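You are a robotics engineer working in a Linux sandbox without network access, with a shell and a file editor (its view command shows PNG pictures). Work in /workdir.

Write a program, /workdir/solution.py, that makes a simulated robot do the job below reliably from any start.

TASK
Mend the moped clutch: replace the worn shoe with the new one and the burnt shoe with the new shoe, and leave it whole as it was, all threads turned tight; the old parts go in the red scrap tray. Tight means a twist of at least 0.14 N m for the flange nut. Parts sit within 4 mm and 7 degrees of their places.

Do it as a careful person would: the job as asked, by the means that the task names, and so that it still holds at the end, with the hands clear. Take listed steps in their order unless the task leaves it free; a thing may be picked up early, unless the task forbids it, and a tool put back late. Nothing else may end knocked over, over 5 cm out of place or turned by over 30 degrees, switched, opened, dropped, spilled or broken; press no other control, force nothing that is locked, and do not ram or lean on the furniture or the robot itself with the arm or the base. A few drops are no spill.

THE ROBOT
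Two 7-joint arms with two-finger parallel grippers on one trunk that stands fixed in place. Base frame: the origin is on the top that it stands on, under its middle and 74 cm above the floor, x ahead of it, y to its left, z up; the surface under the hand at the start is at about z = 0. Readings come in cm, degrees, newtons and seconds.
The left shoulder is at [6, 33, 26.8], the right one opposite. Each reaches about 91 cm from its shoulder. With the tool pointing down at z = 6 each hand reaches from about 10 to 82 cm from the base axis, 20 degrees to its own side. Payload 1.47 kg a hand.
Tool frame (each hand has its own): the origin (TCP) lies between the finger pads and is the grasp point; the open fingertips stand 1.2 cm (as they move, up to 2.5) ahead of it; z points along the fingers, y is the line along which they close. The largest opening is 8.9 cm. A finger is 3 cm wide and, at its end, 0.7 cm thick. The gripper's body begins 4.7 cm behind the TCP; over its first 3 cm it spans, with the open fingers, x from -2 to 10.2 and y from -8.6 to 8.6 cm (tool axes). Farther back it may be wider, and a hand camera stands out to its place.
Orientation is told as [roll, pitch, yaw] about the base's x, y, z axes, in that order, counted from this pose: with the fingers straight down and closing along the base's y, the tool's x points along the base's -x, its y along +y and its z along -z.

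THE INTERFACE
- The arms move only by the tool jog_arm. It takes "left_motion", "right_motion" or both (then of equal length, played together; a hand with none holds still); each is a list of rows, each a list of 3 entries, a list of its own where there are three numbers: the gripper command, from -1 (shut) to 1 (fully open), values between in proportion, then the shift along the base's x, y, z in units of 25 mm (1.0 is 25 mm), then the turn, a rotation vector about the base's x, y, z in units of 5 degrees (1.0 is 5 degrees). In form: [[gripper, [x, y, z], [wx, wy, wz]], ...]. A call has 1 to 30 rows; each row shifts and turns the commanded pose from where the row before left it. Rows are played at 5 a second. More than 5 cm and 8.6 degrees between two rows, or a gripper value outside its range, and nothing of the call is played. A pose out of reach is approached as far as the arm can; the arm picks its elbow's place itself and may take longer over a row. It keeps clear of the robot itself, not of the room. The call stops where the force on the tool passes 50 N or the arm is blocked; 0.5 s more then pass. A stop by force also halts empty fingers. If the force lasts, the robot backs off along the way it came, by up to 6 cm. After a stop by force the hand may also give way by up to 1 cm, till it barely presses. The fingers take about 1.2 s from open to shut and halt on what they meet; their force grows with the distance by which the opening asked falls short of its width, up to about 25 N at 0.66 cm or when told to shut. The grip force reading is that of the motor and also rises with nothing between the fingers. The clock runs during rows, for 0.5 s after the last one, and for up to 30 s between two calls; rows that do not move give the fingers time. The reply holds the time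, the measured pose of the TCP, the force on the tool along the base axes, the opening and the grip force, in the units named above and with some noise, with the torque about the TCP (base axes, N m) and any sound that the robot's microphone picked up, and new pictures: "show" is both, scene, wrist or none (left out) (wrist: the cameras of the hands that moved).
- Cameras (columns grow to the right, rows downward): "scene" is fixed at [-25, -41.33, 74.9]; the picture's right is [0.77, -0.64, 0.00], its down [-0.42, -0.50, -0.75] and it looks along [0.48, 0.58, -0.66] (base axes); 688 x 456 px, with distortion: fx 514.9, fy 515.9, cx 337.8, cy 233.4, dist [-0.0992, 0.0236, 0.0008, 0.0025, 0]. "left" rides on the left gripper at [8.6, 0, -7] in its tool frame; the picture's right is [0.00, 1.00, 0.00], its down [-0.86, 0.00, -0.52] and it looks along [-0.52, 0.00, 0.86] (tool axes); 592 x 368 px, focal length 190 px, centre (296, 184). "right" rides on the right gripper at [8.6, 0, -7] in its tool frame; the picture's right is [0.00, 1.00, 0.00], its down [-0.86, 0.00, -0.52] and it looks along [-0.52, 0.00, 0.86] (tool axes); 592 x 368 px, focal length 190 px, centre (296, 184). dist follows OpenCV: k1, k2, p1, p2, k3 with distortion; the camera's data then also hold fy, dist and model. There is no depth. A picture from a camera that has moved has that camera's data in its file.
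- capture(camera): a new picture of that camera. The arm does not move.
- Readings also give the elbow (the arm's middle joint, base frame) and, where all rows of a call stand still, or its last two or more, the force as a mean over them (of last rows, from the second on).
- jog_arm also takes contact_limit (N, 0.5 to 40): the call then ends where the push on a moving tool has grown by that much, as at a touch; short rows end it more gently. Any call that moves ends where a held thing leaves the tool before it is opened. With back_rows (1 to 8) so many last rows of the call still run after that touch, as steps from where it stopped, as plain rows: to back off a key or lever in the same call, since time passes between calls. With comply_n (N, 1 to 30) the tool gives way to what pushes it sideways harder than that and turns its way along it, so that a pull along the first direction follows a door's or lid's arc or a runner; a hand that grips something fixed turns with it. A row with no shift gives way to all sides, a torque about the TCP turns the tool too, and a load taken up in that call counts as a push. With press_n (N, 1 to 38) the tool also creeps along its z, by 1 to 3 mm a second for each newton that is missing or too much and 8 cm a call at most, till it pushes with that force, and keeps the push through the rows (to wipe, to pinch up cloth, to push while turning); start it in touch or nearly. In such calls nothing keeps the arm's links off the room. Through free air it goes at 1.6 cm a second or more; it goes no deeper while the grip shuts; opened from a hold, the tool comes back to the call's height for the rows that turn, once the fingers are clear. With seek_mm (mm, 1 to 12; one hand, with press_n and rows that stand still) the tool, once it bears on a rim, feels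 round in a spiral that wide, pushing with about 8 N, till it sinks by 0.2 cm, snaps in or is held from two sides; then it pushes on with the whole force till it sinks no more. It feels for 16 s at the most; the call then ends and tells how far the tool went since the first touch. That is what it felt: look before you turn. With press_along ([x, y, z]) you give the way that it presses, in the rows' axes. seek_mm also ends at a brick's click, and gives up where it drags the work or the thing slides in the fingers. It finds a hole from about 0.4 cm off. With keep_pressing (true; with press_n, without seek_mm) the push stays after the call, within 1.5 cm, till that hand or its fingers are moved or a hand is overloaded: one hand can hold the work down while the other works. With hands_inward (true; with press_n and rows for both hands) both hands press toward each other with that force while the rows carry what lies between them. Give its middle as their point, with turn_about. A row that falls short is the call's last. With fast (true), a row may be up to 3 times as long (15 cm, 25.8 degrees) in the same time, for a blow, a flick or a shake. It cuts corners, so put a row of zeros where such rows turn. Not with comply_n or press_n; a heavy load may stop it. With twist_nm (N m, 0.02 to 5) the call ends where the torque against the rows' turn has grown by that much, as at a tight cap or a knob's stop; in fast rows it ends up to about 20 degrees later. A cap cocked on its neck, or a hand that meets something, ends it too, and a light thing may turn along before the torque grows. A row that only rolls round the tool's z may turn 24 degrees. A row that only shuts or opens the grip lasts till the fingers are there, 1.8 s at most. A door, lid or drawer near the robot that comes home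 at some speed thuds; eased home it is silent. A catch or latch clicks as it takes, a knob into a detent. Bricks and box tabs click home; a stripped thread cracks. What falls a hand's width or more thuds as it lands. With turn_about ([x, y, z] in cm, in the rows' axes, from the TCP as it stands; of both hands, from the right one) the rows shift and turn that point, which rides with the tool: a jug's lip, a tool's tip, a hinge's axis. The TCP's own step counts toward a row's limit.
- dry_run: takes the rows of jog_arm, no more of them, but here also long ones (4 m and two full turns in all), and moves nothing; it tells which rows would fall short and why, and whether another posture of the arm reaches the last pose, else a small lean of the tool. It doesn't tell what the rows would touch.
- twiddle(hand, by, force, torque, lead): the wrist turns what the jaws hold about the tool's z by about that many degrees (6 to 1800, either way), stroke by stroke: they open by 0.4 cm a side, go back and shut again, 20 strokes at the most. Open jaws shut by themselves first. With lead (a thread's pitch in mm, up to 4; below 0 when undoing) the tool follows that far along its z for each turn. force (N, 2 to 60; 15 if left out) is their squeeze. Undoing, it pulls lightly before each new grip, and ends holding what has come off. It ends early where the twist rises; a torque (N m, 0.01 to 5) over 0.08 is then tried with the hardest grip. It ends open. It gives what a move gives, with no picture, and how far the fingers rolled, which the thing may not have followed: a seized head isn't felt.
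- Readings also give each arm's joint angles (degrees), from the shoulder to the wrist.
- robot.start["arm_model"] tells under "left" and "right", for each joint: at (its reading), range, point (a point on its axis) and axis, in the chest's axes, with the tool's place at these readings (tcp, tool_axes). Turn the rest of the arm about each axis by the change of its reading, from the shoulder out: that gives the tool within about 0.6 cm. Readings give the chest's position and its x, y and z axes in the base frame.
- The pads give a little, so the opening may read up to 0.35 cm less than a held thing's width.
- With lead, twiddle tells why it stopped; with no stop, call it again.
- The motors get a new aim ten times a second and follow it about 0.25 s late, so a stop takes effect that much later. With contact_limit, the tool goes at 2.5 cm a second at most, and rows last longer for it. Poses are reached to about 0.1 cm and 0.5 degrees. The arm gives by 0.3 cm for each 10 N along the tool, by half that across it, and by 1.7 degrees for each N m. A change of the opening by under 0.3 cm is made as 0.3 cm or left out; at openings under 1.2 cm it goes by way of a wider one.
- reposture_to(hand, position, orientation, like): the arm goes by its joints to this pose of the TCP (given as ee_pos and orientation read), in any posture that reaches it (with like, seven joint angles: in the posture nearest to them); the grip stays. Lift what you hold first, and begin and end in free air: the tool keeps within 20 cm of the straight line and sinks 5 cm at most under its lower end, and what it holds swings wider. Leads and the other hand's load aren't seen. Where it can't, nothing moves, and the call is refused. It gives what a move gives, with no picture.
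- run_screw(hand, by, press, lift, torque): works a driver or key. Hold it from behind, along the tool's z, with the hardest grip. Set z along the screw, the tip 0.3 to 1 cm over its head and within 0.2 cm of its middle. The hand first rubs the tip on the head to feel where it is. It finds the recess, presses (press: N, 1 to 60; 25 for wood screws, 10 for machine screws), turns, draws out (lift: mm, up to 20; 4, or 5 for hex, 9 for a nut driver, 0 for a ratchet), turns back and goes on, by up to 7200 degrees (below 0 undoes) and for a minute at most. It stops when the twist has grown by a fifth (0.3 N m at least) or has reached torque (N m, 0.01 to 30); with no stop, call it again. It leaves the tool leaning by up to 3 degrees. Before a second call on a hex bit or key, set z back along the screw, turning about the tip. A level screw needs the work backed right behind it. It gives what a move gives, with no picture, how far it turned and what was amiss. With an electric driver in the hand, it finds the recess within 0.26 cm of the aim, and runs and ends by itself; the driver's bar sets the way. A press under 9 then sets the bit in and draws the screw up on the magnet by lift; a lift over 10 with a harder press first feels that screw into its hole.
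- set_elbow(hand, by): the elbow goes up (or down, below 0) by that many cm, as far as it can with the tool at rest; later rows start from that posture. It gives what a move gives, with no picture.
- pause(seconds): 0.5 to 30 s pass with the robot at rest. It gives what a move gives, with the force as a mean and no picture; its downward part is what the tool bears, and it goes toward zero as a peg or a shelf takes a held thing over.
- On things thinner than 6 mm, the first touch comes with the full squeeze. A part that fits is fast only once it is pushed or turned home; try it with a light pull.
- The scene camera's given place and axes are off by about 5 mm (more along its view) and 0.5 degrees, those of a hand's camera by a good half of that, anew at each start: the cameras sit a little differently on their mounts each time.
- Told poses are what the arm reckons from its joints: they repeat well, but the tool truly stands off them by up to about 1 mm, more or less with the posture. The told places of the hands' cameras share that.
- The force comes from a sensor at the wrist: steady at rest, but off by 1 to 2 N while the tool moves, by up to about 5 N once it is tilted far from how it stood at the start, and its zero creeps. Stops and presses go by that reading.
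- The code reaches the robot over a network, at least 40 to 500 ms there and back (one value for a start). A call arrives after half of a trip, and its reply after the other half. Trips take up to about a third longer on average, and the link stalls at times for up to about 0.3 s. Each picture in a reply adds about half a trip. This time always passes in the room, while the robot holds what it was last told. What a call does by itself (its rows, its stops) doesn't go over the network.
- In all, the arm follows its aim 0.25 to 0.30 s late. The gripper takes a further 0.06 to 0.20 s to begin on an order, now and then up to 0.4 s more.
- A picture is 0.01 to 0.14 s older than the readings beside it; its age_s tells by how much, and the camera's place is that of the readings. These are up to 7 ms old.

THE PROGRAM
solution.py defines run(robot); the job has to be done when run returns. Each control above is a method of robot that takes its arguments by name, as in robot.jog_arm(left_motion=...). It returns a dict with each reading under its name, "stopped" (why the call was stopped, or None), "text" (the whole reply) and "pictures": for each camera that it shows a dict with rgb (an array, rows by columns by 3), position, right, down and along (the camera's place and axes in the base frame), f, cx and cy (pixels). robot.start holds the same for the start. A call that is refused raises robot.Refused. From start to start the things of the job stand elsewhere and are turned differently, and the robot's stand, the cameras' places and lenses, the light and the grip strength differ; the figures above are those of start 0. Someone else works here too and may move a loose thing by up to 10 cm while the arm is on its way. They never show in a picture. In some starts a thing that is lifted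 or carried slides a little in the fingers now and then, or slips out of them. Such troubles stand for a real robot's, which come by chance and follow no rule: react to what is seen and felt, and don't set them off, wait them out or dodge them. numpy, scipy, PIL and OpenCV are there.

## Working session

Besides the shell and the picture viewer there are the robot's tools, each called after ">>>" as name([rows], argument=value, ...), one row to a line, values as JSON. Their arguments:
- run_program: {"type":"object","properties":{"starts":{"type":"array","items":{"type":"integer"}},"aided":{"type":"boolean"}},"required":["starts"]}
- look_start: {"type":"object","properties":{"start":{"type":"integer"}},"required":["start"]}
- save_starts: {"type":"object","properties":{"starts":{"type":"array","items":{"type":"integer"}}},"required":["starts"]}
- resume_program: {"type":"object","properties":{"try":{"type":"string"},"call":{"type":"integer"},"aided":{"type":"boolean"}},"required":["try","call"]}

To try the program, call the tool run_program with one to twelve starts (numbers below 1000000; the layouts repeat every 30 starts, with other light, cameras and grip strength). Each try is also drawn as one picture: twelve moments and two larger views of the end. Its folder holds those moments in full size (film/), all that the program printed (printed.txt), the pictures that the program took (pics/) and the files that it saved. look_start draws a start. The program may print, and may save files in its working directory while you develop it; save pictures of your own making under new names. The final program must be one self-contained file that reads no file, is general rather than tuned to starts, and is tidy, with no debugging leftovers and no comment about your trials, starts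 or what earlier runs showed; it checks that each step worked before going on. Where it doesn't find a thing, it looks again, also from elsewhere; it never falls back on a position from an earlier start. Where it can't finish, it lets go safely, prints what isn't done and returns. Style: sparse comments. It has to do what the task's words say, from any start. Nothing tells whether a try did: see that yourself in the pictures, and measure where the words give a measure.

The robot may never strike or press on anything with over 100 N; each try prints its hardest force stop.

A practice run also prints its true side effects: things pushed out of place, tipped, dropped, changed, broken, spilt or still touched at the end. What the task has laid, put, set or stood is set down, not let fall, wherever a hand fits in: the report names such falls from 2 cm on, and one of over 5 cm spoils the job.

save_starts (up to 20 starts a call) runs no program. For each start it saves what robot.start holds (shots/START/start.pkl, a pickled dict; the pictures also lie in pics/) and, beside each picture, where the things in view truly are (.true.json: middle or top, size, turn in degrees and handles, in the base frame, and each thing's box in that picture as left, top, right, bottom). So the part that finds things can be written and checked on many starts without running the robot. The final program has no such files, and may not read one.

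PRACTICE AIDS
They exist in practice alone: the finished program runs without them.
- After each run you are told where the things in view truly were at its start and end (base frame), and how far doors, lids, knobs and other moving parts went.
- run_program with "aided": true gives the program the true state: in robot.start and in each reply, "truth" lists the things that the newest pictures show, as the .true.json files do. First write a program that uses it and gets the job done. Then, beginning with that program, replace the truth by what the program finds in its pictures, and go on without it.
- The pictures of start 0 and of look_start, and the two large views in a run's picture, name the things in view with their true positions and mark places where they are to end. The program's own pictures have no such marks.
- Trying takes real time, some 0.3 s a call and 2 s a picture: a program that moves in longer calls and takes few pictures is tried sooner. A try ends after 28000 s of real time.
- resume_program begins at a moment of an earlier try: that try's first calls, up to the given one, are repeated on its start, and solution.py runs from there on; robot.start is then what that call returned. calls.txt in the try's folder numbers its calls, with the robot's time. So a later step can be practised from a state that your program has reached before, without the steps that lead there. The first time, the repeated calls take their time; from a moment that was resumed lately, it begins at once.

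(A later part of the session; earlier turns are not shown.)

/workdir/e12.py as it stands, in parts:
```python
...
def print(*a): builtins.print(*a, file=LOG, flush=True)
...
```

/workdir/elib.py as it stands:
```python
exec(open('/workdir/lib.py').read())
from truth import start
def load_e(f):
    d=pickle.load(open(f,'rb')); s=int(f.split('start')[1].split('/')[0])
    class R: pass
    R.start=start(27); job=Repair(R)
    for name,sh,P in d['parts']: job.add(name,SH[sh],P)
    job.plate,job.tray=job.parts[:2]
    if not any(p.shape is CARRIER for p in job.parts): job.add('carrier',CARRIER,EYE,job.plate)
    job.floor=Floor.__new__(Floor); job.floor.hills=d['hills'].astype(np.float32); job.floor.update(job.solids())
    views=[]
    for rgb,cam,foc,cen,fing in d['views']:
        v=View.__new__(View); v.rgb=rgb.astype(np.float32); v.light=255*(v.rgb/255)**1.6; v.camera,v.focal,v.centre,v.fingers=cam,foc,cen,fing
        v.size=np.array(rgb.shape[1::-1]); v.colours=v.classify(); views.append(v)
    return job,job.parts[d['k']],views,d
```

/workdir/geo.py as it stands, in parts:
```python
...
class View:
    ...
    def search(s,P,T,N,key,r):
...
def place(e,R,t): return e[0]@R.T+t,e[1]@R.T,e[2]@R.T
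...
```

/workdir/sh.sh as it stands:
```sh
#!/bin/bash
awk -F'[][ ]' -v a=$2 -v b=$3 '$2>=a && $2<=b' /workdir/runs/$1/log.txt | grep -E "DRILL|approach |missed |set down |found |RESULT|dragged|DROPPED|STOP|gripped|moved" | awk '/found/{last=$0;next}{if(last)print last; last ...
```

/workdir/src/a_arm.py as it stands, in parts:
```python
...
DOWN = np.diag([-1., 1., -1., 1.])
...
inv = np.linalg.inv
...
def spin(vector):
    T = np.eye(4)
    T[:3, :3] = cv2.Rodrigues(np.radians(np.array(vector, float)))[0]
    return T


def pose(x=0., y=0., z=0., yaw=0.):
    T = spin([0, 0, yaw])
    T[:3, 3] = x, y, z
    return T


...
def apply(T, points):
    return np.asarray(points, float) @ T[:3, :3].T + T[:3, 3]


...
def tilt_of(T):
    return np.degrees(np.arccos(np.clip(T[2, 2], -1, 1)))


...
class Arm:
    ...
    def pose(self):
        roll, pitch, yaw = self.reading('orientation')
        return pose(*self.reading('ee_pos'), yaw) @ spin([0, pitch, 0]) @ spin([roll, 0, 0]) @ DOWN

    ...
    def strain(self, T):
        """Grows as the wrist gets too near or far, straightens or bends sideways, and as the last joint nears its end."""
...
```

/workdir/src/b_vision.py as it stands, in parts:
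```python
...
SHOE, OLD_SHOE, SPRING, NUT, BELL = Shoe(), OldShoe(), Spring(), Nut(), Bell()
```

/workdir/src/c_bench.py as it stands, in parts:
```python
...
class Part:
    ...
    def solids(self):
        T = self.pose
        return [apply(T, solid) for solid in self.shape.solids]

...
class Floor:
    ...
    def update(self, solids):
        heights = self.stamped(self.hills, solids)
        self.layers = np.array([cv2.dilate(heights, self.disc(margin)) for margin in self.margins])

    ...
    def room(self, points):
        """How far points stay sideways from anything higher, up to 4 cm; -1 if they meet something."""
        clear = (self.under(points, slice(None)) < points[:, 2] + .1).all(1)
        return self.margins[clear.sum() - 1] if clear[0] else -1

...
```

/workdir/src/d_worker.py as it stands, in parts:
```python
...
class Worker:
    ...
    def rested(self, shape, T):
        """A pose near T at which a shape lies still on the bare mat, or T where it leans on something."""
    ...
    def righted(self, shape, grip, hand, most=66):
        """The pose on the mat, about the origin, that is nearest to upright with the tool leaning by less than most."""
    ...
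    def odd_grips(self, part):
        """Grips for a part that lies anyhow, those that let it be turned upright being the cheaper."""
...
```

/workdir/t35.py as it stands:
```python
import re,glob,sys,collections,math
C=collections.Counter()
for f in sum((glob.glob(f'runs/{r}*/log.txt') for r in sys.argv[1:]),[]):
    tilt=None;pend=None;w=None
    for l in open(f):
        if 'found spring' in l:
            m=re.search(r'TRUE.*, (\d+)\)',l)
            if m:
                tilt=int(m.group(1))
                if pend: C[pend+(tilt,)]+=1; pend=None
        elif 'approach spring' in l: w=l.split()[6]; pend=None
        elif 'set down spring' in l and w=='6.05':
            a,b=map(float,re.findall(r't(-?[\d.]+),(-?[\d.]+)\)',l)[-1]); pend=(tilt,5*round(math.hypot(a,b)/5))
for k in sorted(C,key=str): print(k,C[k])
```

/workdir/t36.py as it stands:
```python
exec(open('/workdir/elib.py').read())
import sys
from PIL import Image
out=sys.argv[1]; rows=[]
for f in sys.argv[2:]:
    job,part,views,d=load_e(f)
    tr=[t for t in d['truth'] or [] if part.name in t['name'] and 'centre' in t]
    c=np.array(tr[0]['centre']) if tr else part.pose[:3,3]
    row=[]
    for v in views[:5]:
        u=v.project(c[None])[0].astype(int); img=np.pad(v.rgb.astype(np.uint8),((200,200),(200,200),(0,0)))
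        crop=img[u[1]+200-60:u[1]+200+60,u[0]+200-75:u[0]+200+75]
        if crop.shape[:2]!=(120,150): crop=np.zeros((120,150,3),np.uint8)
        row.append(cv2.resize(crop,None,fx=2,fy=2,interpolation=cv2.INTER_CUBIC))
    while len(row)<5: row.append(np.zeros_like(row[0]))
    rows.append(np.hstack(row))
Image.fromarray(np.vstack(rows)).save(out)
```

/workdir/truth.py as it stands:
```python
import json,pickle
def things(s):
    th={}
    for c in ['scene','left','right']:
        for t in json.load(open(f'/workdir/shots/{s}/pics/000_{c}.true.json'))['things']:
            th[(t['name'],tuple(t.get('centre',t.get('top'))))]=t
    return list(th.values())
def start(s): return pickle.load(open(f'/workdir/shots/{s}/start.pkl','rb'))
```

View /workdir/v/a.png

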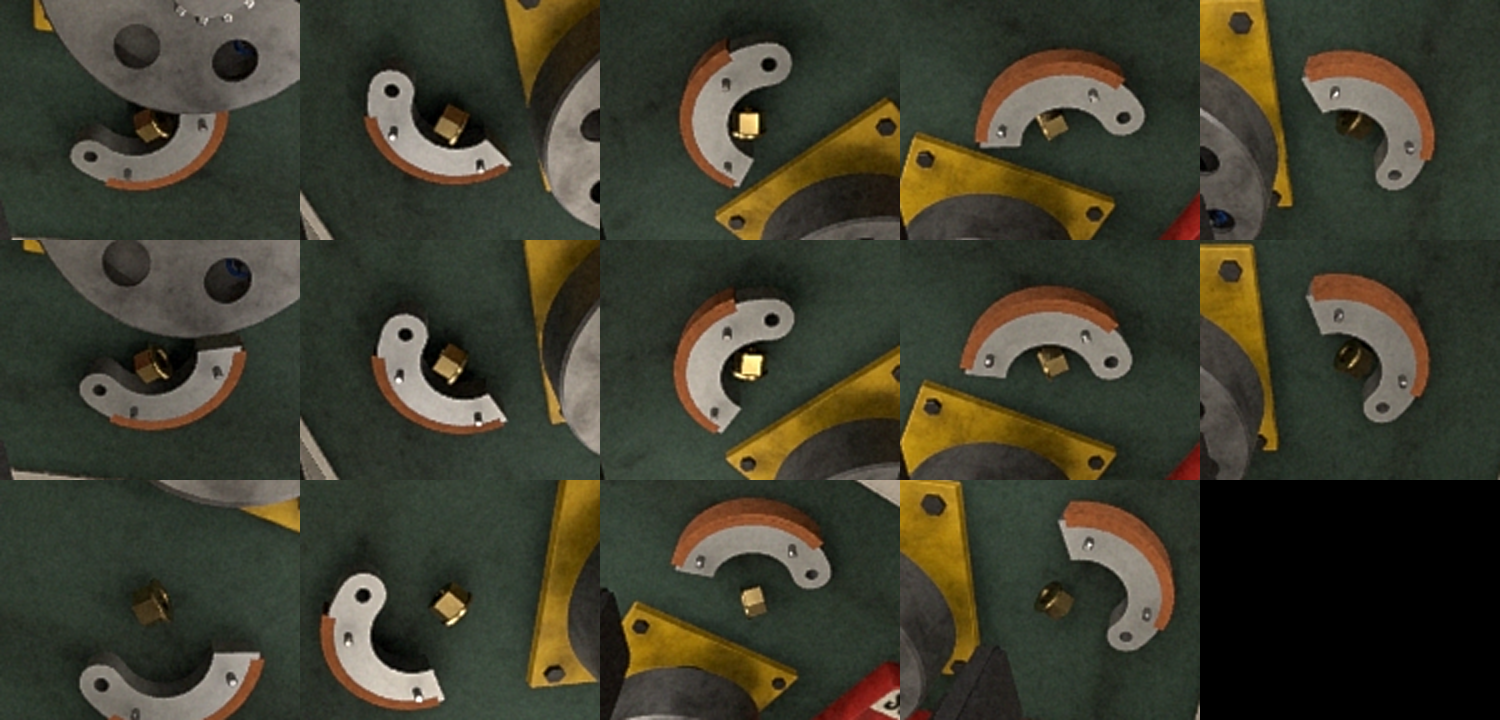

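```bash
cd /workdir && ./sh.sh 048_start23 200 700 170 | head -30; grep -n "found" runs/048_start23/log.txt | awk -F'[][ ]' '$2>=200 && $2<=420' | cut -c1-150
```

```text
[216 584] found 1.09 [31.83 7.75 7.63] yaw -111 tilt 1  ([31.7, 7.7, 7.7], -22.0, 0)
[218 599] approach 18.03 337 2.0 (31.83 7.75 9.45 y69.0 t-0.0,-0.0)
[221 608] gripped 1.73 0.0 [ 0. -0.3 1.9]
[224 613] STOP stopped in row 6 (left hand): the held thing left the tool; the comman [31.63, 15.24, 6.69] 0.0
[224 613] DROPPED (31.59 15.30 4.21 y-121.4 t0.6,-0.1) 0.0
[253 665] found 0.36 [31.06 9.27 2.27] yaw -102 tilt 60  ([30.8, 9.0, 1.8], 77.0, 102)
[255 675] approach 47.37 21 2.0 (31.63 10.40 4.47 y-101.5 t1.7,8.4)
[258 684] missed 1.0 -0.03
[300 755] found 0.46 [25.74 38.64 2.76] yaw 66 tilt 75  ([31.1, 8.9, 1.8], 78.0, 102)
[305 776] approach 84.16 19 2.0 (26.05 37.45 4.97 y94.9 t-0.5,5.3)
[308 785] missed 0.0 -0.04
[352 865] found 0.12 [25.6 8.87 1.94] yaw -177 tilt 54  ([31.1, 8.9, 1.8], 78.0, 102)
[358 889] approach 243.01 234 0 (23.80 38.50 6.11 y-60.0 t-13.0,-7.5)
[361 900] dragged [4.5 0. 0. ] False (23.80 38.50 6.11 y-60.0 t-13.0,-7.5) (28.35 38.56 6.18 y-60.0 t-13.0,-7.5) None
[405 985] found 0.09 [25.75 8.92 2.17] yaw 160 tilt 54  ([31.1, 8.9, 1.8], 78.0, 102)
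[410 1001] approach 104.48 1 2.0 (26.78 36.66 4.01 y96.4 t23.1,37.0)
[414 1011] missed 0.0 0.03
[458 1093] found 0.06 [32.92 8.46 2.05] yaw -62 tilt 135  ([31.1, 8.9, 1.8], 78.0, 102)
[463 1109] approach 180.65 259 0 (23.56 38.20 5.98 y90.0 t-15.0,0.0)
[466 1120] dragged [4.5 0. 0. ] False (23.56 38.20 5.98 y90.0 t-15.0,0.0) (27.99 38.25 5.96 y90.3 t-15.1,-0.3) None
[509 1196] found 0.03 [32.71 8.35 2.89] yaw -155 tilt 135  ([31.1, 8.9, 1.8], 78.0, 102)
[515 1221] approach 259.53 223 0 (23.76 38.52 6.09 y-60.0 t-13.0,-7.5)
[518 1232] dragged [4.5 0. 0. ] False (23.76 38.52 6.09 y-60.0 t-13.0,-7.5) (28.28 38.53 6.11 y-60.1 t-13.1,-7.4) None
[562 1319] found 0.06 [32.83 8.48 2.15] yaw -57 tilt 135  ([31.1, 8.9, 1.8], 78.0, 102)
[567 1337] approach 264.6 217 0 (28.14 37.53 6.14 y150.0 t15.0,26.0)
[570 1348] dragged [-3.9 2.25 0. ] False (28.14 37.53 6.14 y150.0 t15.0,26.0) (24.21 39.65 6.14 y150.0 t14.6,26.0) None
[613 1430] found 0.07 [31.49 8.86 1.7 ] yaw -1 tilt 57  ([31.1, 8.9, 1.8], 78.0, 102)
[618 1448] approach 255.85 215 0 (28.15 37.52 6.13 y150.0 t15.0,26.0)
[621 1459] dragged [-3.9 2.25 0. ] False (28.15 37.52 6.13 y150.0 t15.0,26.0) (24.25 39.65 6.13 y149.9 t14.8,26.1) None
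[664 1538] found 0.04 [32.86 8.46 2.29] yaw -156 tilt 135  ([31.1, 8.9, 1.8], 78.0, 102)
136:[201 557]    found nut 1.03 [31.85  7.74  7.59] yaw -60 tilt 3 TRUE ([31.7, 7.7, 7.7], -22.0, 0)
147:[216 584]    found nut 1.09 [31.83  7.75  7.63] yaw -111 tilt 1 TRUE ([31.7, 7.7, 7.7], -22.0, 0)
163:[238 638]    found nut 0.73 [31.02  9.06  1.77] yaw -128 tilt 57 TRUE ([30.8, 9.0, 1.8], 77.0, 102)
174:[253 665]    found nut 0.36 [31.06  9.27  2.27] yaw -102 tilt 60 TRUE ([30.8, 9.0, 1.8], 77.0, 102)
187:[273 708]    found nut 0.27 [31.65  9.19  2.65] yaw -109 tilt 70 TRUE ([31.1, 8.9, 1.8], 78.0, 102)
190:[300 755]    found nut 0.46 [25.74 38.64  2.76] yaw 66 tilt 75 TRUE ([31.1, 8.9, 1.8], 78.0, 102)
200:[340 833]    found nut 0.44 [25.71 38.79  2.8 ] yaw 142 tilt 135 TRUE ([31.1, 8.9, 1.8], 78.0, 102)
209:[352 865]    found nut 0.12 [25.6   8.87  1.94] yaw -177 tilt 54 TRUE ([31.1, 8.9, 1.8], 78.0, 102)
220:[393 953]    found nut 0.45 [25.75 38.67  2.87] yaw -161 tilt 45 TRUE ([31.1, 8.9, 1.8], 78.0, 102)
229:[405 985]    found nut 0.09 [25.75  8.92  2.17] yaw 160 tilt 54 TRUE ([31.1, 8.9, 1.8], 78.0, 102)
```

```bash
cd /workdir && python t36.py v/a.png runs/048_start23/e238.pkl runs/048_start23/e253.pkl runs/048_start23/e273.pkl runs/048_start23/e352.pkl; ls runs/048_start23/c*.pkl | awk -F'/c' '$2+0>273 && $2+0<=300' | head -3
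```

```text
runs/048_start23/c279.pkl
runs/048_start23/c282.pkl
runs/048_start23/c285.pkl
```

View /workdir/v/a.png

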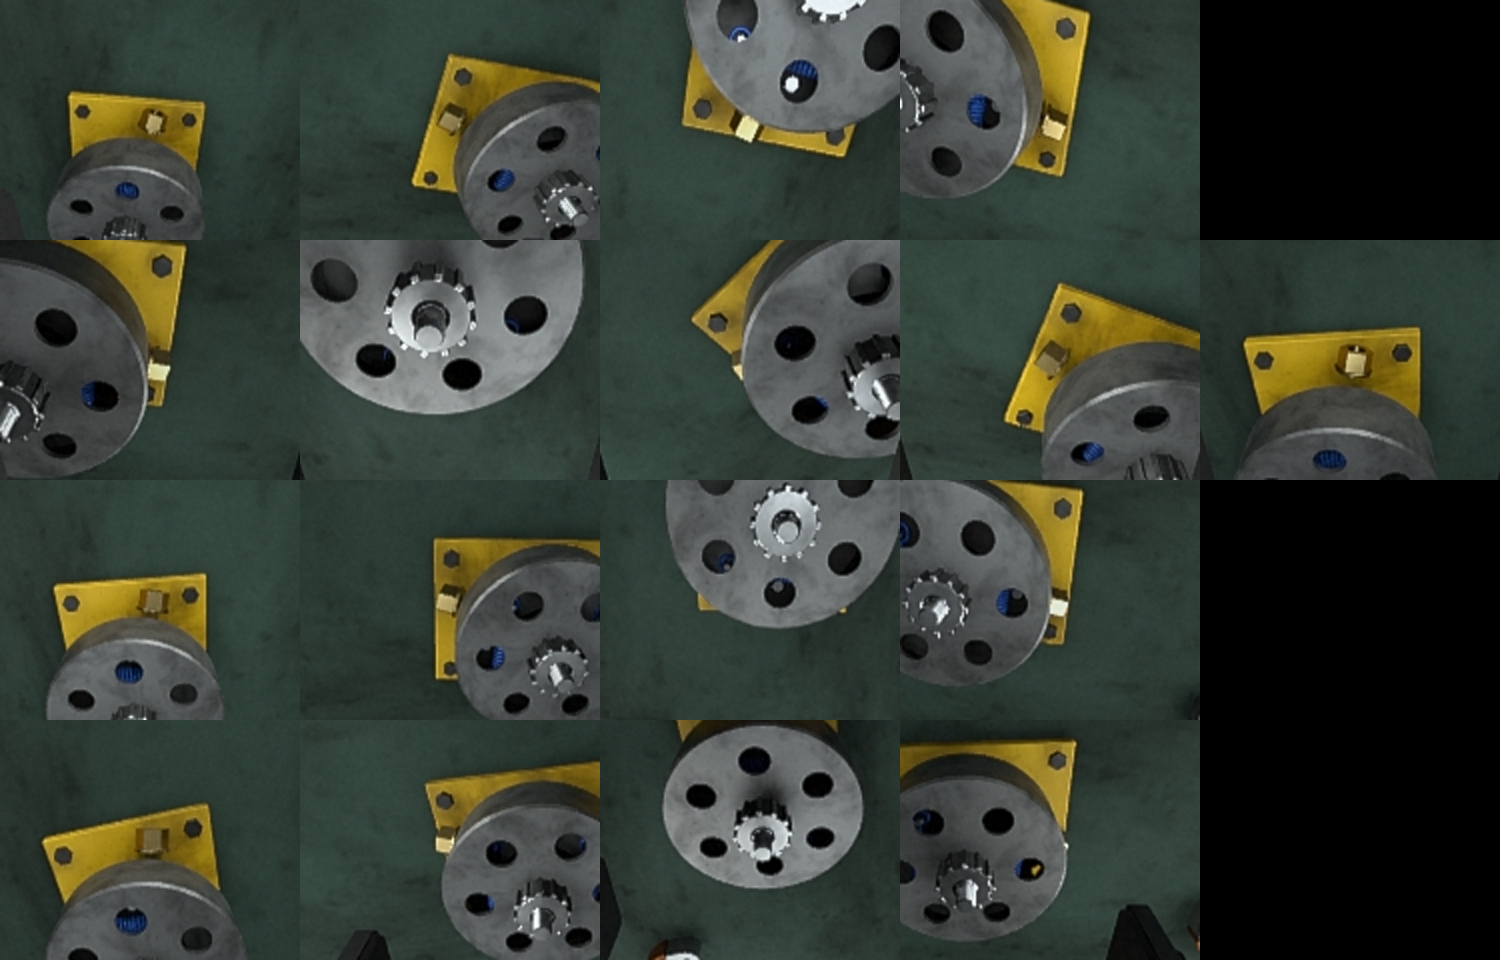

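```bash
cd /workdir && for d in runs/*; do n=$(ls $d/e*.pkl 2>/dev/null | wc -l); [ $n -gt 0 ] && echo -n "$d:$n "; done; echo; nproc; df -h /workdir | tail -1; cat lib.py | head -30; cat ed.py
```

```text
runs/029_start10:6 runs/029_start11:6 runs/029_start13:10 runs/029_start24:2 runs/029_start27:4 runs/029_start5:4 runs/030_start14:54 runs/030_start17:31 runs/030_start18:4 runs/030_start19:39 runs/030_start23:8 runs/032_start0:69 runs/032_start14:48 runs/032_start22:12 runs/032_start25:36 runs/032_start28:30 runs/032_start29:36 runs/035_start1:2 runs/035_start2:9 runs/035_start3:10 runs/035_start4:14 runs/035_start5:1 runs/035_start6:2 runs/036_start6:44 runs/036_start7:46 runs/037_start2:31 runs/037_start4:19 runs/037_start6:4 runs/037_start7:22 runs/037_start8:18 runs/038_start11:23 runs/038_start2:18 runs/038_start4:13 runs/038_start6:22 runs/038_start8:29 runs/038_start9:30 runs/039_start13:33 runs/039_start16:25 runs/039_start2:27 runs/039_start4:31 runs/039_start8:48 runs/039_start9:27 runs/040_start0:42 runs/040_start10:9 runs/040_start14:40 runs/040_start19:2 runs/040_start23:23 runs/040_start7:9 runs/041_start23:1 runs/041_start3:1 runs/042_start0:4 runs/042_start10:2 runs/042_start14:8 runs/042_start23:11 runs/042_start27:3 runs/042_start3:2 runs/043_start0:3 runs/043_start14:4 runs/043_start21:1 runs/043_start27:5 runs/043_start8:10 runs/048_start125:30 runs/048_start131:30 runs/048_start16:30 runs/048_start2:26 runs/048_start23:46 runs/048_start4:42 
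2
/dev/vda        252G   13G   69G  16% /
import pickle,glob,sys,time,json
for f in ['a_arm','b_vision','c_bench','d_worker','e_repair']: exec(open(f'/workdir/src/{f}.py').read())
def note(*a): pass
def fmt(T):
    lean = difference(level(T) @ (DOWN if T[2, 2] < 0 else np.eye(4)), T)[1]
    return '(%.2f %.2f %.2f y%.1f t%.1f,%.1f)' % (*T[:3, 3], yaw_of(T), lean[0], lean[1])
SH={type(s).__name__:s for s in (CARRIER,PLATE,TRAY,SHOE,OLD_SHOE,SPRING,NUT,BELL)}
def sub(f,a,b):
    s=open(f).read(); assert s.count(a)==1,(f,a,s.count(a)); open(f,'w').write(s.replace(a,b))
def between(f,a,b,new):
    s=open(f).read(); i=s.index(a); j=s.index(b,i); open(f,'w').write(s[:i]+new+s[j:])
A,B,C,D,E=['/workdir/src/%s.py'%n for n in ('a_arm','b_vision','c_bench','d_worker','e_repair')]
```

```bash
cd /workdir && ./sh.sh 048_start131 90 800 170 | head -70
```

```text
[96 321] found 1.14 [ 39.52 -10.2 0.65] yaw 81 tilt 180  None
[98 333] approach 66.24 142 2.0 (39.52 -10.20 2.47 y125.9 t0.0,0.0)
[101 341] gripped 2.18 -0.0 [0. 0.3 3.1]
[106 355] set down 0.09 (25.66 9.76 1.93 y-152.2 t57.5,-30.8) (25.01 8.92 2.42 y-129.1 t50.4,-40.9)
[140 405] found 1.15 [26.45 10.8 0.65] yaw -73 tilt 180  ([26.4, 10.9, 0.7], 110.0, 180)
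[142 416] approach 61.59 413 2.0 (26.45 10.80 2.47 y-163.3 t0.0,0.0)
[145 424] gripped 2.18 -0.0 [-0.1 0.2 1.6]
[150 436] set down 0.1 (23.77 9.56 1.94 y-27.3 t57.4,-30.5) (23.31 8.60 2.43 y-118.2 t57.4,-30.8)
[180 481] found 1.16 [24.61 10.82 0.65] yaw -97 tilt 180  ([24.6, 10.9, 0.7], 161.0, 180)
[182 494] approach 61.54 421 2.0 (24.61 10.82 2.47 y127.7 t0.0,0.0)
[186 503] gripped 2.07 -0.0 [ 0.3 -0.2 1.9]
[191 516] set down 0.09 (25.86 19.50 1.93 y44.8 t63.8,-12.6) (25.43 18.53 2.42 y-112.2 t60.2,-24.6)
[225 566] found 1.08 [26.18 20.6 0.65] yaw -77 tilt 180  ([26.1, 20.7, 0.7], -67.0, 180)
[231 584] approach 61.54 385 2.0 (26.18 20.60 2.47 y162.8 t0.0,0.0)
[234 592] gripped 2.18 0.02 [-0.1 0.2 1.8]
[240 608] set down 0.1 (23.83 11.61 1.91 y21.7 t61.2,-22.4) (23.27 10.69 2.43 y-122.0 t55.0,-34.4)
[274 658] found 1.17 [24.77 12.71 0.65] yaw -73 tilt 180  ([24.7, 12.8, 0.7], 11.0, 180)
[280 675] approach 61.54 429 2.0 (24.77 12.71 2.47 y166.6 t0.0,0.0)
[283 683] gripped 2.18 -0.0 [ 0. -0.2 1.4]
[289 699] set down 0.09 (23.85 13.60 1.97 y25.3 t62.6,-18.6) (23.36 12.64 2.42 y-118.4 t57.2,-30.9)
[323 749] found 1.17 [24.76 14.91 0.65] yaw -151 tilt 180  None
[329 766] approach 61.54 420 2.0 (24.76 14.91 2.47 y179.5 t0.0,0.0)
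[332 774] gripped 2.18 0.01 [-0.4 0.1 2. ]
[337 787] set down 0.09 (23.78 15.53 1.93 y-91.9 t60.5,-26.3) (23.51 14.49 2.42 y-105.3 t63.2,-17.2)
[371 836] found 1.16 [24.24 16.79 0.65] yaw -88 tilt 180  ([24.2, 16.9, 0.7], 165.0, 180)
[377 854] approach 61.54 419 2.0 (24.24 16.79 2.47 y152.3 t0.0,0.0)
[380 862] gripped 2.18 -0.01 [-0.9 -0.6 1.9]
[386 878] set down 0.09 (23.84 13.50 1.89 y26.9 t63.5,-17.7) (23.40 12.56 2.42 y-117.6 t57.8,-30.2)
[420 928] found 1.17 [24.47 14.64 0.65] yaw -71 tilt 180  ([24.4, 14.7, 0.7], -110.0, 180)
[426 945] approach 61.54 422 2.0 (24.47 14.64 2.47 y168.6 t0.0,0.0)
[429 953] gripped 2.18 0.01 [-0.1 -0.3 1.2]
[435 969] set down 0.11 (23.86 13.55 1.92 y28.0 t63.8,-15.7) (23.40 12.60 2.44 y-116.1 t58.6,-28.7)
[469 1018] found 1.17 [24.47 14.84 0.65] yaw -109 tilt 180  ([24.4, 14.9, 0.7], -46.0, 180)
[472 1031] approach 61.54 417 2.0 (24.47 14.84 2.47 y175.7 t0.0,0.0)
[475 1040] gripped 2.11 -0.0 [-0.2 0. 1.9]
[480 1053] set down 0.11 (23.91 15.55 1.93 y-51.5 t57.6,-30.6) (23.57 14.55 2.44 y-109.3 t61.5,-21.6)
[517 1114] found 1.16 [24.73 17.36 0.65] yaw -86 tilt 180  None
[519 1127] approach 61.54 419 2.0 (24.73 17.36 2.47 y169.1 t0.0,0.0)
[522 1135] gripped 2.18 0.01 [-0.1 0.2 1.4]
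[527 1148] set down 0.11 (23.87 13.58 1.94 y6.7 t62.4,-19.3) (23.43 12.61 2.44 y-116.0 t58.6,-28.6)
[564 1209] found 1.17 [24.37 14.25 0.65] yaw -93 tilt 180  None
[566 1221] approach 61.54 420 2.0 (24.37 14.25 2.47 y161.7 t0.0,0.0)
[569 1229] gripped 2.07 0.03 [ 0.1 -0.7 1.3]
[574 1242] set down 0.12 (23.91 15.54 1.96 y14.0 t64.1,-11.3) (23.55 14.50 2.45 y-108.4 t61.6,-20.6)
[615 1308] found 1.16 [24.61 16.76 0.65] yaw -90 tilt 180  None
[621 1324] approach 61.54 420 2.0 (24.61 16.76 2.47 y165.5 t0.0,0.0)
[624 1332] missed 0.0 0.01
[658 1384] found 1.14 [28.61 11.4 0.65] yaw -152 tilt 180  ([28.6, 11.5, 0.7], -148.0, 180)
[660 1395] approach 64.57 399 2.0 (28.61 11.40 2.47 y-151.9 t0.0,0.0)
[663 1403] gripped 2.07 0.01 [-0.6 -0.5 1.4]
[668 1416] set down 0.11 (23.75 9.68 1.87 y-121.9 t55.3,-34.3) (23.17 8.82 2.44 y-121.7 t55.5,-34.3)
[703 1467] found 0.92 [23.73 9.61 1.01] yaw -118 tilt 95  ([23.7, 9.6, 1.0], -121.0, 102)
[705 1477] approach 21.53 108 2.0 (23.73 9.61 2.43 y-122.3 t0.0,0.0)
[708 1485] gripped 2.07 0.04 [-0.5 -0.1 1.5]
[713 1496] set down 0.12 (23.96 15.80 1.31 y-148.5 t-28.6,8.0) (23.63 14.83 2.45 y-107.4 t62.0,-19.4)
[747 1546] found 1.21 [23.81 15.02 0.65] yaw -141 tilt 0  ([23.8, 15.1, 0.7], 74.0, 0)
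[753 1560] approach 10.0 6 1.68 (23.81 15.02 2.80 y-81.0 t0.0,0.0)
[757 1569] gripped 1.73 -0.03 [-0.3 -0.3 0.1]
[762 1584] set down -0.07 (18.02 -9.99 -0.07 y-51.2 t0.0,-0.1) (18.02 -10.01 2.70 y8.7 t0.1,-0.1)
[767 1592] RESULT (180, 1.3) ok ([17.9, -10.1, 0.7], 159.0, 0) 1317
```

```bash
cd /workdir && cat > t37.py <<'EOF'
import re,glob,numpy as np
for f in sorted(glob.glob('runs/0[34]*/log.txt')):
    if int(f[5:8])<36: continue
    L=open(f).read().split('\n'); last=None; w=None; sd=None; res=[]
    for l in L:
        m=re.search(r'found nut (\S+) \[(.*?)\] yaw (\S+) tilt (\d+)',l)
        if m: cur=(int(m[4]),np.array(m[2].split(),float)); last=cur; 
        if m and sd: sd[-1]=cur
        m=re.search(r'gripped nut (\S+)',l)
        if m:
            if sd and sd[-1]: res.append(sd)
            w=float(m[1]); sd=None; before=last
        m=re.search(r'set down nut (\S+) \((\S+) (\S+) (\S+) y\S+ t(\S+),(\S+)\) \((\S+) (\S+) (\S+) y\S+ t(\S+),(\S+)\)',l)
        if m and np.hypot(float(m[10]),float(m[11]))>30:
            sd=[before and before[0],w,float(m[1]),np.array([float(m[k]) for k in (2,3,4)]),round(np.hypot(float(m[10]),float(m[11]))),None]
    if sd and sd[-1]: res.append(sd)
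    print(f[5:-8],' | '.join('%s w%.2f z%.2f l%d->%d d%.1f'%(r[0],r[1],r[3][2],r[4],r[5][0],np.hypot(*(r[5][1]-r[3])[:2])) for r in res if r[0] and r[0]>150)) if any(r[0] and r[0]>150 for r in res) else 0
EOF
python t37.py; cat src/a_arm.py | sed -n 75,135p
```

```text
036_start7 180 w2.11 z2.73 l63->180 d0.9 | 180 w2.07 z1.38 l65->0 d0.7
037_start7 180 w2.18 z1.93 l65->180 d7.0 | 180 w2.07 z1.90 l65->180 d1.5 | 180 w2.11 z1.92 l65->180 d1.4 | 180 w2.07 z1.92 l65->102 d0.2
048_start125 180 w2.16 z1.97 l65->95 d7.0
048_start131 180 w2.18 z1.93 l65->180 d1.3 | 180 w2.18 z1.94 l65->180 d1.5 | 180 w2.07 z1.93 l65->180 d1.1 | 180 w2.18 z1.91 l65->180 d1.4 | 180 w2.18 z1.97 l65->180 d1.6 | 180 w2.18 z1.93 l65->180 d1.3 | 180 w2.18 z1.89 l65->180 d1.3 | 180 w2.18 z1.92 l65->180 d1.4 | 180 w2.11 z1.93 l65->180 d2.0 | 180 w2.18 z1.94 l65->180 d0.8 | 180 w2.07 z1.96 l65->180 d6.3 | 180 w2.07 z1.87 l65->95 d0.1
048_start16 180 w2.07 z1.94 l65->180 d1.4 | 180 w2.12 z1.93 l65->180 d1.9 | 180 w2.07 z1.90 l65->102 d9.4
048_start2 180 w2.16 z2.35 l50->180 d1.8 | 180 w2.16 z1.97 l65->180 d2.2 | 180 w2.16 z1.86 l65->180 d1.4 | 180 w2.16 z1.94 l65->180 d1.3 | 180 w2.08 z1.92 l65->102 d0.3 | 180 w2.16 z2.55 l65->180 d1.2 | 180 w2.16 z1.91 l65->180 d1.6 | 180 w2.08 z1.90 l65->95 d0.1
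    a = np.radians(angle)
    return np.stack(np.broadcast_arrays(radius * np.cos(a), radius * np.sin(a), z), -1)


def yaw_of(T):
    return np.degrees(np.arctan2(-T[0, 1], T[1, 1]))


def tilt_of(T):
    return np.degrees(np.arccos(np.clip(T[2, 2], -1, 1)))


def level(T):
    return pose(*T[:3, 3], yaw_of(T))


def apart(A, B):
    return norm(A[:2, 3] - B[:2, 3])


def difference(A, B):
    """Shift and rotation vector from A to B along the base axes."""
    return B[:3, 3] - A[:3, 3], np.degrees(cv2.Rodrigues(B[:3, :3] @ A[:3, :3].T)[0].ravel())


def line(A, B, step=2.5, turn=8.):
    shift, rotation = difference(A, B)
    n = int(max(1, np.ceil(norm(shift) / step), np.ceil(norm(rotation) / turn)))
    return [pose(*(A[:3, 3] + shift * k / n)) @ spin(rotation * k / n) @ pose(*-A[:3, 3]) @ A
            for k in range(1, n + 1)]


def angles_of(T):
    R = T @ DOWN
    return np.degrees([np.arctan2(R[2, 1], R[2, 2]), -np.arcsin(R[2, 0]), np.arctan2(R[1, 0], R[0, 0])])


# ---------------------------------------------------------------- the arm

OPEN = 8.9
WRIST = pose(z=-25)


def fingertip(width):
    return np.interp(width, [0, 2, 4, 6, OPEN], [2.48, 2.52, 2.45, 2.11, 1.25])


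def finger_points(width, side):
    tip = fingertip(width)
    profile = [(0, tip), (.7, tip), (1.4, tip - 1), (2.1, -2.3), (3.1, -3.3), (4.2, -4.6), (0, -4.6)]
    return np.array([(x, side * (width / 2 + y), z) for x in (-1.4, -.5, .5, 1.4) for y, z in profile])


def hand_points(width):
    """Points on the underside of the gripper, its camera and the wrist, in the tool frame."""
    body = [(x, y, -4.7) for x in np.linspace(-2, 10.2, 9) for y in np.linspace(-3, 3, 5)]
    wrist = [polar(5.2, np.arange(0, 360, 20), z) for z in (-9, -14, -19, -24, -29)]
    return np.vstack([finger_points(width, 1), finger_points(width, -1), body, [(10.5, -3, -9), (10.5, 3, -9)], *wrist])


class Arm:
```

```bash
cd /workdir && cat t35.py; sed -n 135,320p src/a_arm.py
```

```text
class Arm:
    def __init__(self, robot, hand):
        self.robot, self.hand, self.reply = robot, hand, robot.start
        model = self.reply['arm_model'][hand]
        self.shoulder = (np.array(model['point'][0]) @ self.reply['chest axes'] + self.reply['chest position'])[:2]
        self.sense = np.sign(model['axis'][0][2])
        self.aim, self.opening, self.held_width = self.pose, self.width, 0

    def reading(self, name):
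        return np.array(self.reply[f'{self.hand}_{name}'], float)

    @property
    def pose(self):
        roll, pitch, yaw = self.reading('orientation')
        return pose(*self.reading('ee_pos'), yaw) @ spin([0, pitch, 0]) @ spin([roll, 0, 0]) @ DOWN

    @property
    def z(self):
        return self.reading('ee_pos')[2]

    @property
    def width(self):
        return float(self.reading('width'))

    # ---- postures

    def bearing(self, T):
        """Distance and direction from the shoulder."""
        x, y = T[:2, 3] - self.shoulder
        return np.hypot(x, y), np.degrees(np.arctan2(y, x))

    def roll(self, T):
        """The last joint's angle at T with the elbow upright."""
        return wrap(yaw_of(T) - self.bearing(T @ WRIST)[1] - 180)

    def over(self, T, z, roll=0, nearest=0):
        """The tool pointing down at height z over T, but no nearer to the shoulder than nearest."""
        reach, bearing = self.bearing(T)
        return tool(*self.shoulder + polar(max(reach, nearest), bearing)[:2], z, bearing + 180 + roll)

    def strain(self, T):
        """Grows as the wrist gets too near or far, straightens or bends sideways, and as the last joint nears its end."""
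        wrist = T @ WRIST
        reach, bearing = self.bearing(wrist)
        forearm = pose(yaw=bearing) @ spin([0, 24 - 1.85 * wrist[2, 3], 0])
        outward, sideways, _ = T[:3, 2] @ forearm[:3, :3]
        return (1.2 * max(0, 22 - reach, reach - 67) ** 2 + 1200 * max(0, outward + .33) ** 2 + 15 * sideways ** 2
                + (self.roll(T) / 105) ** 6)

    @property
    def wrist_flipped(self):
        return self.reading('joint angles')[5] < 0

    @property
    def swivel(self):
        """How far the arm is from its posture with the elbow upright."""
        joints = self.reading('joint angles')
        return max(abs(joints[2]), abs(joints[4]) - 60, 180 * self.wrist_flipped)

    # ---- moves

    def call(self, name, **arguments):
        """Runs a control and returns why it stopped, or ''."""
        self.reply = getattr(self.robot, name)(**arguments)
        stopped = self.reply['stopped'] or ''
        shift, rotation = difference(self.aim, self.pose)
        if stopped or norm(shift) > .3 or norm(rotation) > 1.5:
            self.aim = self.pose
        else:  # moving the aim part of the way to the reading works off a steady error without hunting
            self.aim = pose(*(self.aim[:3, 3] + .5 * shift)) @ spin(.4 * rotation) @ pose(*-self.aim[:3, 3]) @ self.aim
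        if self.held_width and (self.width < min(.25, self.held_width / 2) or 'left the tool' in stopped):
            self.held_width = 0
            raise Dropped('a part slipped out of the fingers')
        return stopped

    def rows(self, path):
        command = float(np.clip(2 * self.opening / OPEN - 1, -1, 1))
        steps = [difference(A, B) for A, B in zip([self.aim] + path, path)]
        return {self.hand + '_motion': [[command, (shift / 2.5).tolist(), (turn / 5).tolist()] for shift, turn in steps]}

    def play(self, path, **options):
        rows, self.aim = self.rows(path), path[-1]
        return self.call('jog_arm', **rows, **options)

    def follow(self, path, **options):
        """Plays a list of poses; True if a touch ended it."""
        catch_ups = 2
        while path:
            part, path = path[:30], path[30:]
            stopped = self.play(part, **options)
            if stopped and 'left the tool' not in stopped:
                if 'contact_limit' in options:
                    return True
                raise Mishap(f'the arm was stopped ({stopped})')
            gaps = [max(norm(shift), norm(rotation) / 4) for shift, rotation in (difference(self.pose, T) for T in part)]
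            if gaps[-1] > 1 and (stopped or not options):
                note('   lag', gaps[-1], fmt(self.pose), self.reading('joint angles').round())
                k, catch_ups = int(np.argmin(gaps)), catch_ups - 1
                if catch_ups < 0 or gaps[k] > 6:
                    raise FellShort('the arm did not get to its place')
                path = line(self.aim, part[k], .7, 3) + part[k + 1:] + path
        return False

    def reaches(self, path):
        try:
            reply = self.robot.dry_run(**self.rows(path[::-1][::int(np.ceil(len(path) / 30))][::-1]))
        except self.robot.Refused:
            return False
        return 'fall short' not in reply['text']

    def go(self, goal, step=2.5):
        self.follow(line(self.aim, goal, step))

    def settle(self, goal, within=.04, limit=10):
        for _ in range(5):
            shift, rotation = difference(self.pose, goal)
            if norm(shift[:2]) < within and abs(shift[2]) < .15 and norm(rotation) < .5:
                break
            if self.follow(line(self.aim, goal, .5, 3), contact_limit=limit):
                break

    def lower(self, goal, limit=3., step=.25):
        """Goes to goal, slowly at the end; True if it touched something on the way."""
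        path = line(self.aim, goal, step)
        slow = min(len(path) - 1, 3)
        if slow:
            path = path[:-slow] + line(path[-slow - 1], goal, .1)
        return self.follow(path, contact_limit=limit)

    def grip(self, opening):
        self.opening, self.held_width = opening, 0
        self.follow([self.aim] * 2)
        return self.width

    def reposture(self, goal, most=180):
        """Goes to goal and brings the elbow upright, in stages of at most that angle so that the hand keeps its place."""
        reach, bearing = self.bearing(goal @ WRIST)
        joints, upright = [0, 1, 2, 4, 6], [self.sense * bearing, 2 * reach - goal[2, 3] - 72, 0, 0, self.roll(goal)]
        for stages in range(1 if self.wrist_flipped else int(self.swivel / 25) + 1, 0, -1):
            if self.swivel > most * stages:
                raise FellShort('the elbow does not come upright')
            like = self.reading('joint angles')
            like[5] = abs(like[5])
            like[joints] += (upright - like[joints]) / stages
            self.aim = goal
            try:
                self.call('reposture_to', hand=self.hand, position=goal[:3, 3].tolist(),
                          orientation=angles_of(goal).tolist(), like=like.tolist())
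                note('   reposture', like.round(), self.reading('joint angles').round(), self.reply['stopped'])
            except self.robot.Refused as reason:
                self.aim = self.pose
                if stages == 1:
                    raise FellShort(f'the {self.hand} arm could not change its posture ({reason})')

    # ---- ways, given as reach, bearing, the tool's turn against the bearing, its lean and its height

    def unfold(self, T):
        reach, bearing = self.bearing(T)
        last_joint = wrap(self.roll(T) + self.reading('joint angles')[6] - self.roll(self.pose))
        turn = last_joint + 180 + wrap(yaw_of(T) - bearing - last_joint - 180)
        return np.array([reach, bearing, turn, *difference(DOWN, inv(level(T)) @ T)[1], T[2, 3]])

    def fold(self, way):
        """The poses along a way."""
        T = np.tile(EYE, (len(way), 1, 1))
        yaws = Rotation.from_rotvec(np.outer(way[:, 1] + way[:, 2], [0, 0, 1]), degrees=True)
        T[:, :3, :3] = (yaws * Rotation.from_rotvec(way[:, 3:6], degrees=True)).as_matrix()
        T[:, :3, 3] = polar(way[:, 0], way[:, 1], way[:, 6]) + [*self.shoulder, 0]
        return T @ DOWN

    @staticmethod
    def spans(A, B):
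        """Level distance and angle between stations of a way."""
        change = B - A
        return (np.hypot(change[..., 0], np.radians(change[..., 1]) * (A + B)[..., 0] / 2),
                abs(change[..., 1] + change[..., 2]) + norm(change[..., 3:6], axis=-1))

    def pace(self, way, step, turn=8.):
        """A way in even stages of at most that step (one, or one for each leg) and turn."""
        distance, angle = self.spans(way[:-1], way[1:])
        times = np.r_[0, np.maximum(np.hypot(distance, np.diff(way[:, 6])) / step, angle / turn).cumsum()]
        stages = np.linspace(0, times[-1], int(times[-1]) + 2)
        return np.transpose([np.interp(stages, times, column) for column in way.T])

    def sweep(self, goal, step):
        return list(self.fold(self.pace(np.array([self.unfold(self.aim), self.unfold(goal)]), step))[1:])cat: t35.py: No such file or directory
```

```bash
cd /workdir && cat > t35.py <<'EOF'
exec(open('/workdir/elib.py').read())
job,part,views,d=load_e('runs/048_start131/e140.pkl')
def rest(tilt,roll,yaw):
    T=pose(yaw=yaw)@spin([tilt,0,0])@pose(yaw=roll); T=pose(34,-2,-apply(T,NUT.points)[:,2].min())@T
    return job.rested(NUT,pose(8,12)@T)
for fall,rolls in ((1.2,False),(.1,False),(.1,True)):
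  NUT.fall,NUT.rolls=fall,rolls; print('fall',fall,rolls)
  for tilt,roll,yaw in ((180,0,0),(180,10,77),(97,0,30),(100,30,130)):
    part.place(rest(tilt,roll,yaw)); job.floor.update(job.solids(but=[part]))
    opts=[]
    for g in job.odd_grips(part):
        T=part.pose@g.pose; room=job.floor.room(apply(T,g.hand))
        if room>=0 and job.arm.strain(T)<50: opts.append((g.cost+job.arm.strain(T)+14/(room+.25),g))
    opts.sort(key=lambda o:o[0]); s='  from %.0f n%d:'%(tilt_of(part.pose),len(opts))
    for c,g in opts[:3]:
        R=job.righted(NUT,g.pose,g.hand); m=apply(inv(g.pose),NUT.middle)
        s+=' [c%.0f pre%.0f mid%s -> t%.0f gap%.2f lean%.0f]'%(c,tilt_of(part.pose@g.pose@DOWN),m.round(1),tilt_of(R),apply(R,NUT.points)[:,2].min(),tilt_of(R@g.pose@DOWN))
    print(s)
EOF
python t35.py
```

```text
fall 1.2 False
  from 180 n219: [c48 pre0 mid[ 0.  -0.   1.7] -> t115 gap0.51 lean65] [c48 pre0 mid[ 0.  -0.   1.7] -> t115 gap0.42 lean65] [c49 pre0 mid[-0.7 -0.   1.7] -> t115 gap0.00 lean65]
  from 180 n227: [c49 pre0 mid[-0.  -0.   1.7] -> t115 gap0.42 lean65] [c50 pre15 mid[-0.  -0.   2.1] -> t100 gap0.38 lean65] [c50 pre15 mid[-0.  -0.   2.1] -> t100 gap0.38 lean65]
  from 102 n35: [c27 pre15 mid[ 0.6 -0.   2.1] -> t37 gap0.92 lean65] [c27 pre15 mid[-0.1 -0.   2.1] -> t37 gap0.29 lean65] [c38 pre15 mid[-0.8 -0.   2.1] -> t37 gap-0.00 lean65]
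  from 95 n46: [c45 pre0 mid[ 0.8 -0.   2.1] -> t50 gap0.68 lean45] [c46 pre21 mid[-0.6 -0.   2.1] -> t40 gap0.59 lean40] [c48 pre21 mid[-1.1 -0.   2.2] -> t40 gap0.85 lean40]
fall 0.1 False
  from 180 n219: [c49 pre0 mid[-0.7 -0.   1.7] -> t115 gap0.00 lean65] [c50 pre0 mid[-0.7 -0.   1.7] -> t115 gap0.00 lean65] [c51 pre0 mid[-0.7 -0.   1.7] -> t115 gap-0.00 lean65]
  from 180 n227: [c50 pre0 mid[-0.7 -0.   1.7] -> t115 gap0.00 lean65] [c50 pre0 mid[-0.7 -0.   1.7] -> t115 gap0.00 lean65] [c51 pre0 mid[-0.7 -0.   1.7] -> t115 gap0.00 lean65]
  from 102 n35: [c38 pre15 mid[-0.8 -0.   2.1] -> t37 gap-0.00 lean65] [c41 pre15 mid[-1.3 -0.   2.2] -> t37 gap-0.00 lean65] [c45 pre15 mid[-0.1 -0.   2.1] -> t57 gap0.04 lean45]
  from 95 n46: [c73 pre0 mid[ 0.1 -0.   2.1] -> t60 gap0.00 lean35] [c75 pre0 mid[-0.6 -0.   2.1] -> t70 gap0.05 lean25] [c78 pre0 mid[-0.6 -0.   1.4] -> t95 gap0.09 lean0]
fall 0.1 True
  from 180 n219: [c49 pre0 mid[-0.7 -0.   1.7] -> t115 gap0.00 lean65] [c50 pre0 mid[-0.7 -0.   1.7] -> t115 gap0.00 lean65] [c51 pre0 mid[-0.7 -0.   1.7] -> t115 gap-0.00 lean65]
  from 180 n227: [c50 pre0 mid[-0.7 -0.   1.7] -> t115 gap0.00 lean65] [c50 pre0 mid[-0.7 -0.   1.7] -> t115 gap0.00 lean65] [c51 pre0 mid[-0.7 -0.   1.7] -> t115 gap0.00 lean65]
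  from 102 n35: [c38 pre15 mid[-0.8 -0.   2.1] -> t37 gap-0.00 lean65] [c41 pre15 mid[-1.3 -0.   2.2] -> t37 gap-0.00 lean65] [c91 pre15 mid[ 0.6 -0.   2.1] -> t92 gap0.00 lean10]
  from 95 n46: [c78 pre0 mid[-0.6 -0.   1.4] -> t95 gap0.09 lean0] [c82 pre0 mid[ 0.1 -0.   1.4] -> t95 gap0.09 lean0] [c83 pre0 mid[-0.6 -0.   1.8] -> t95 gap0.00 lean0]
```

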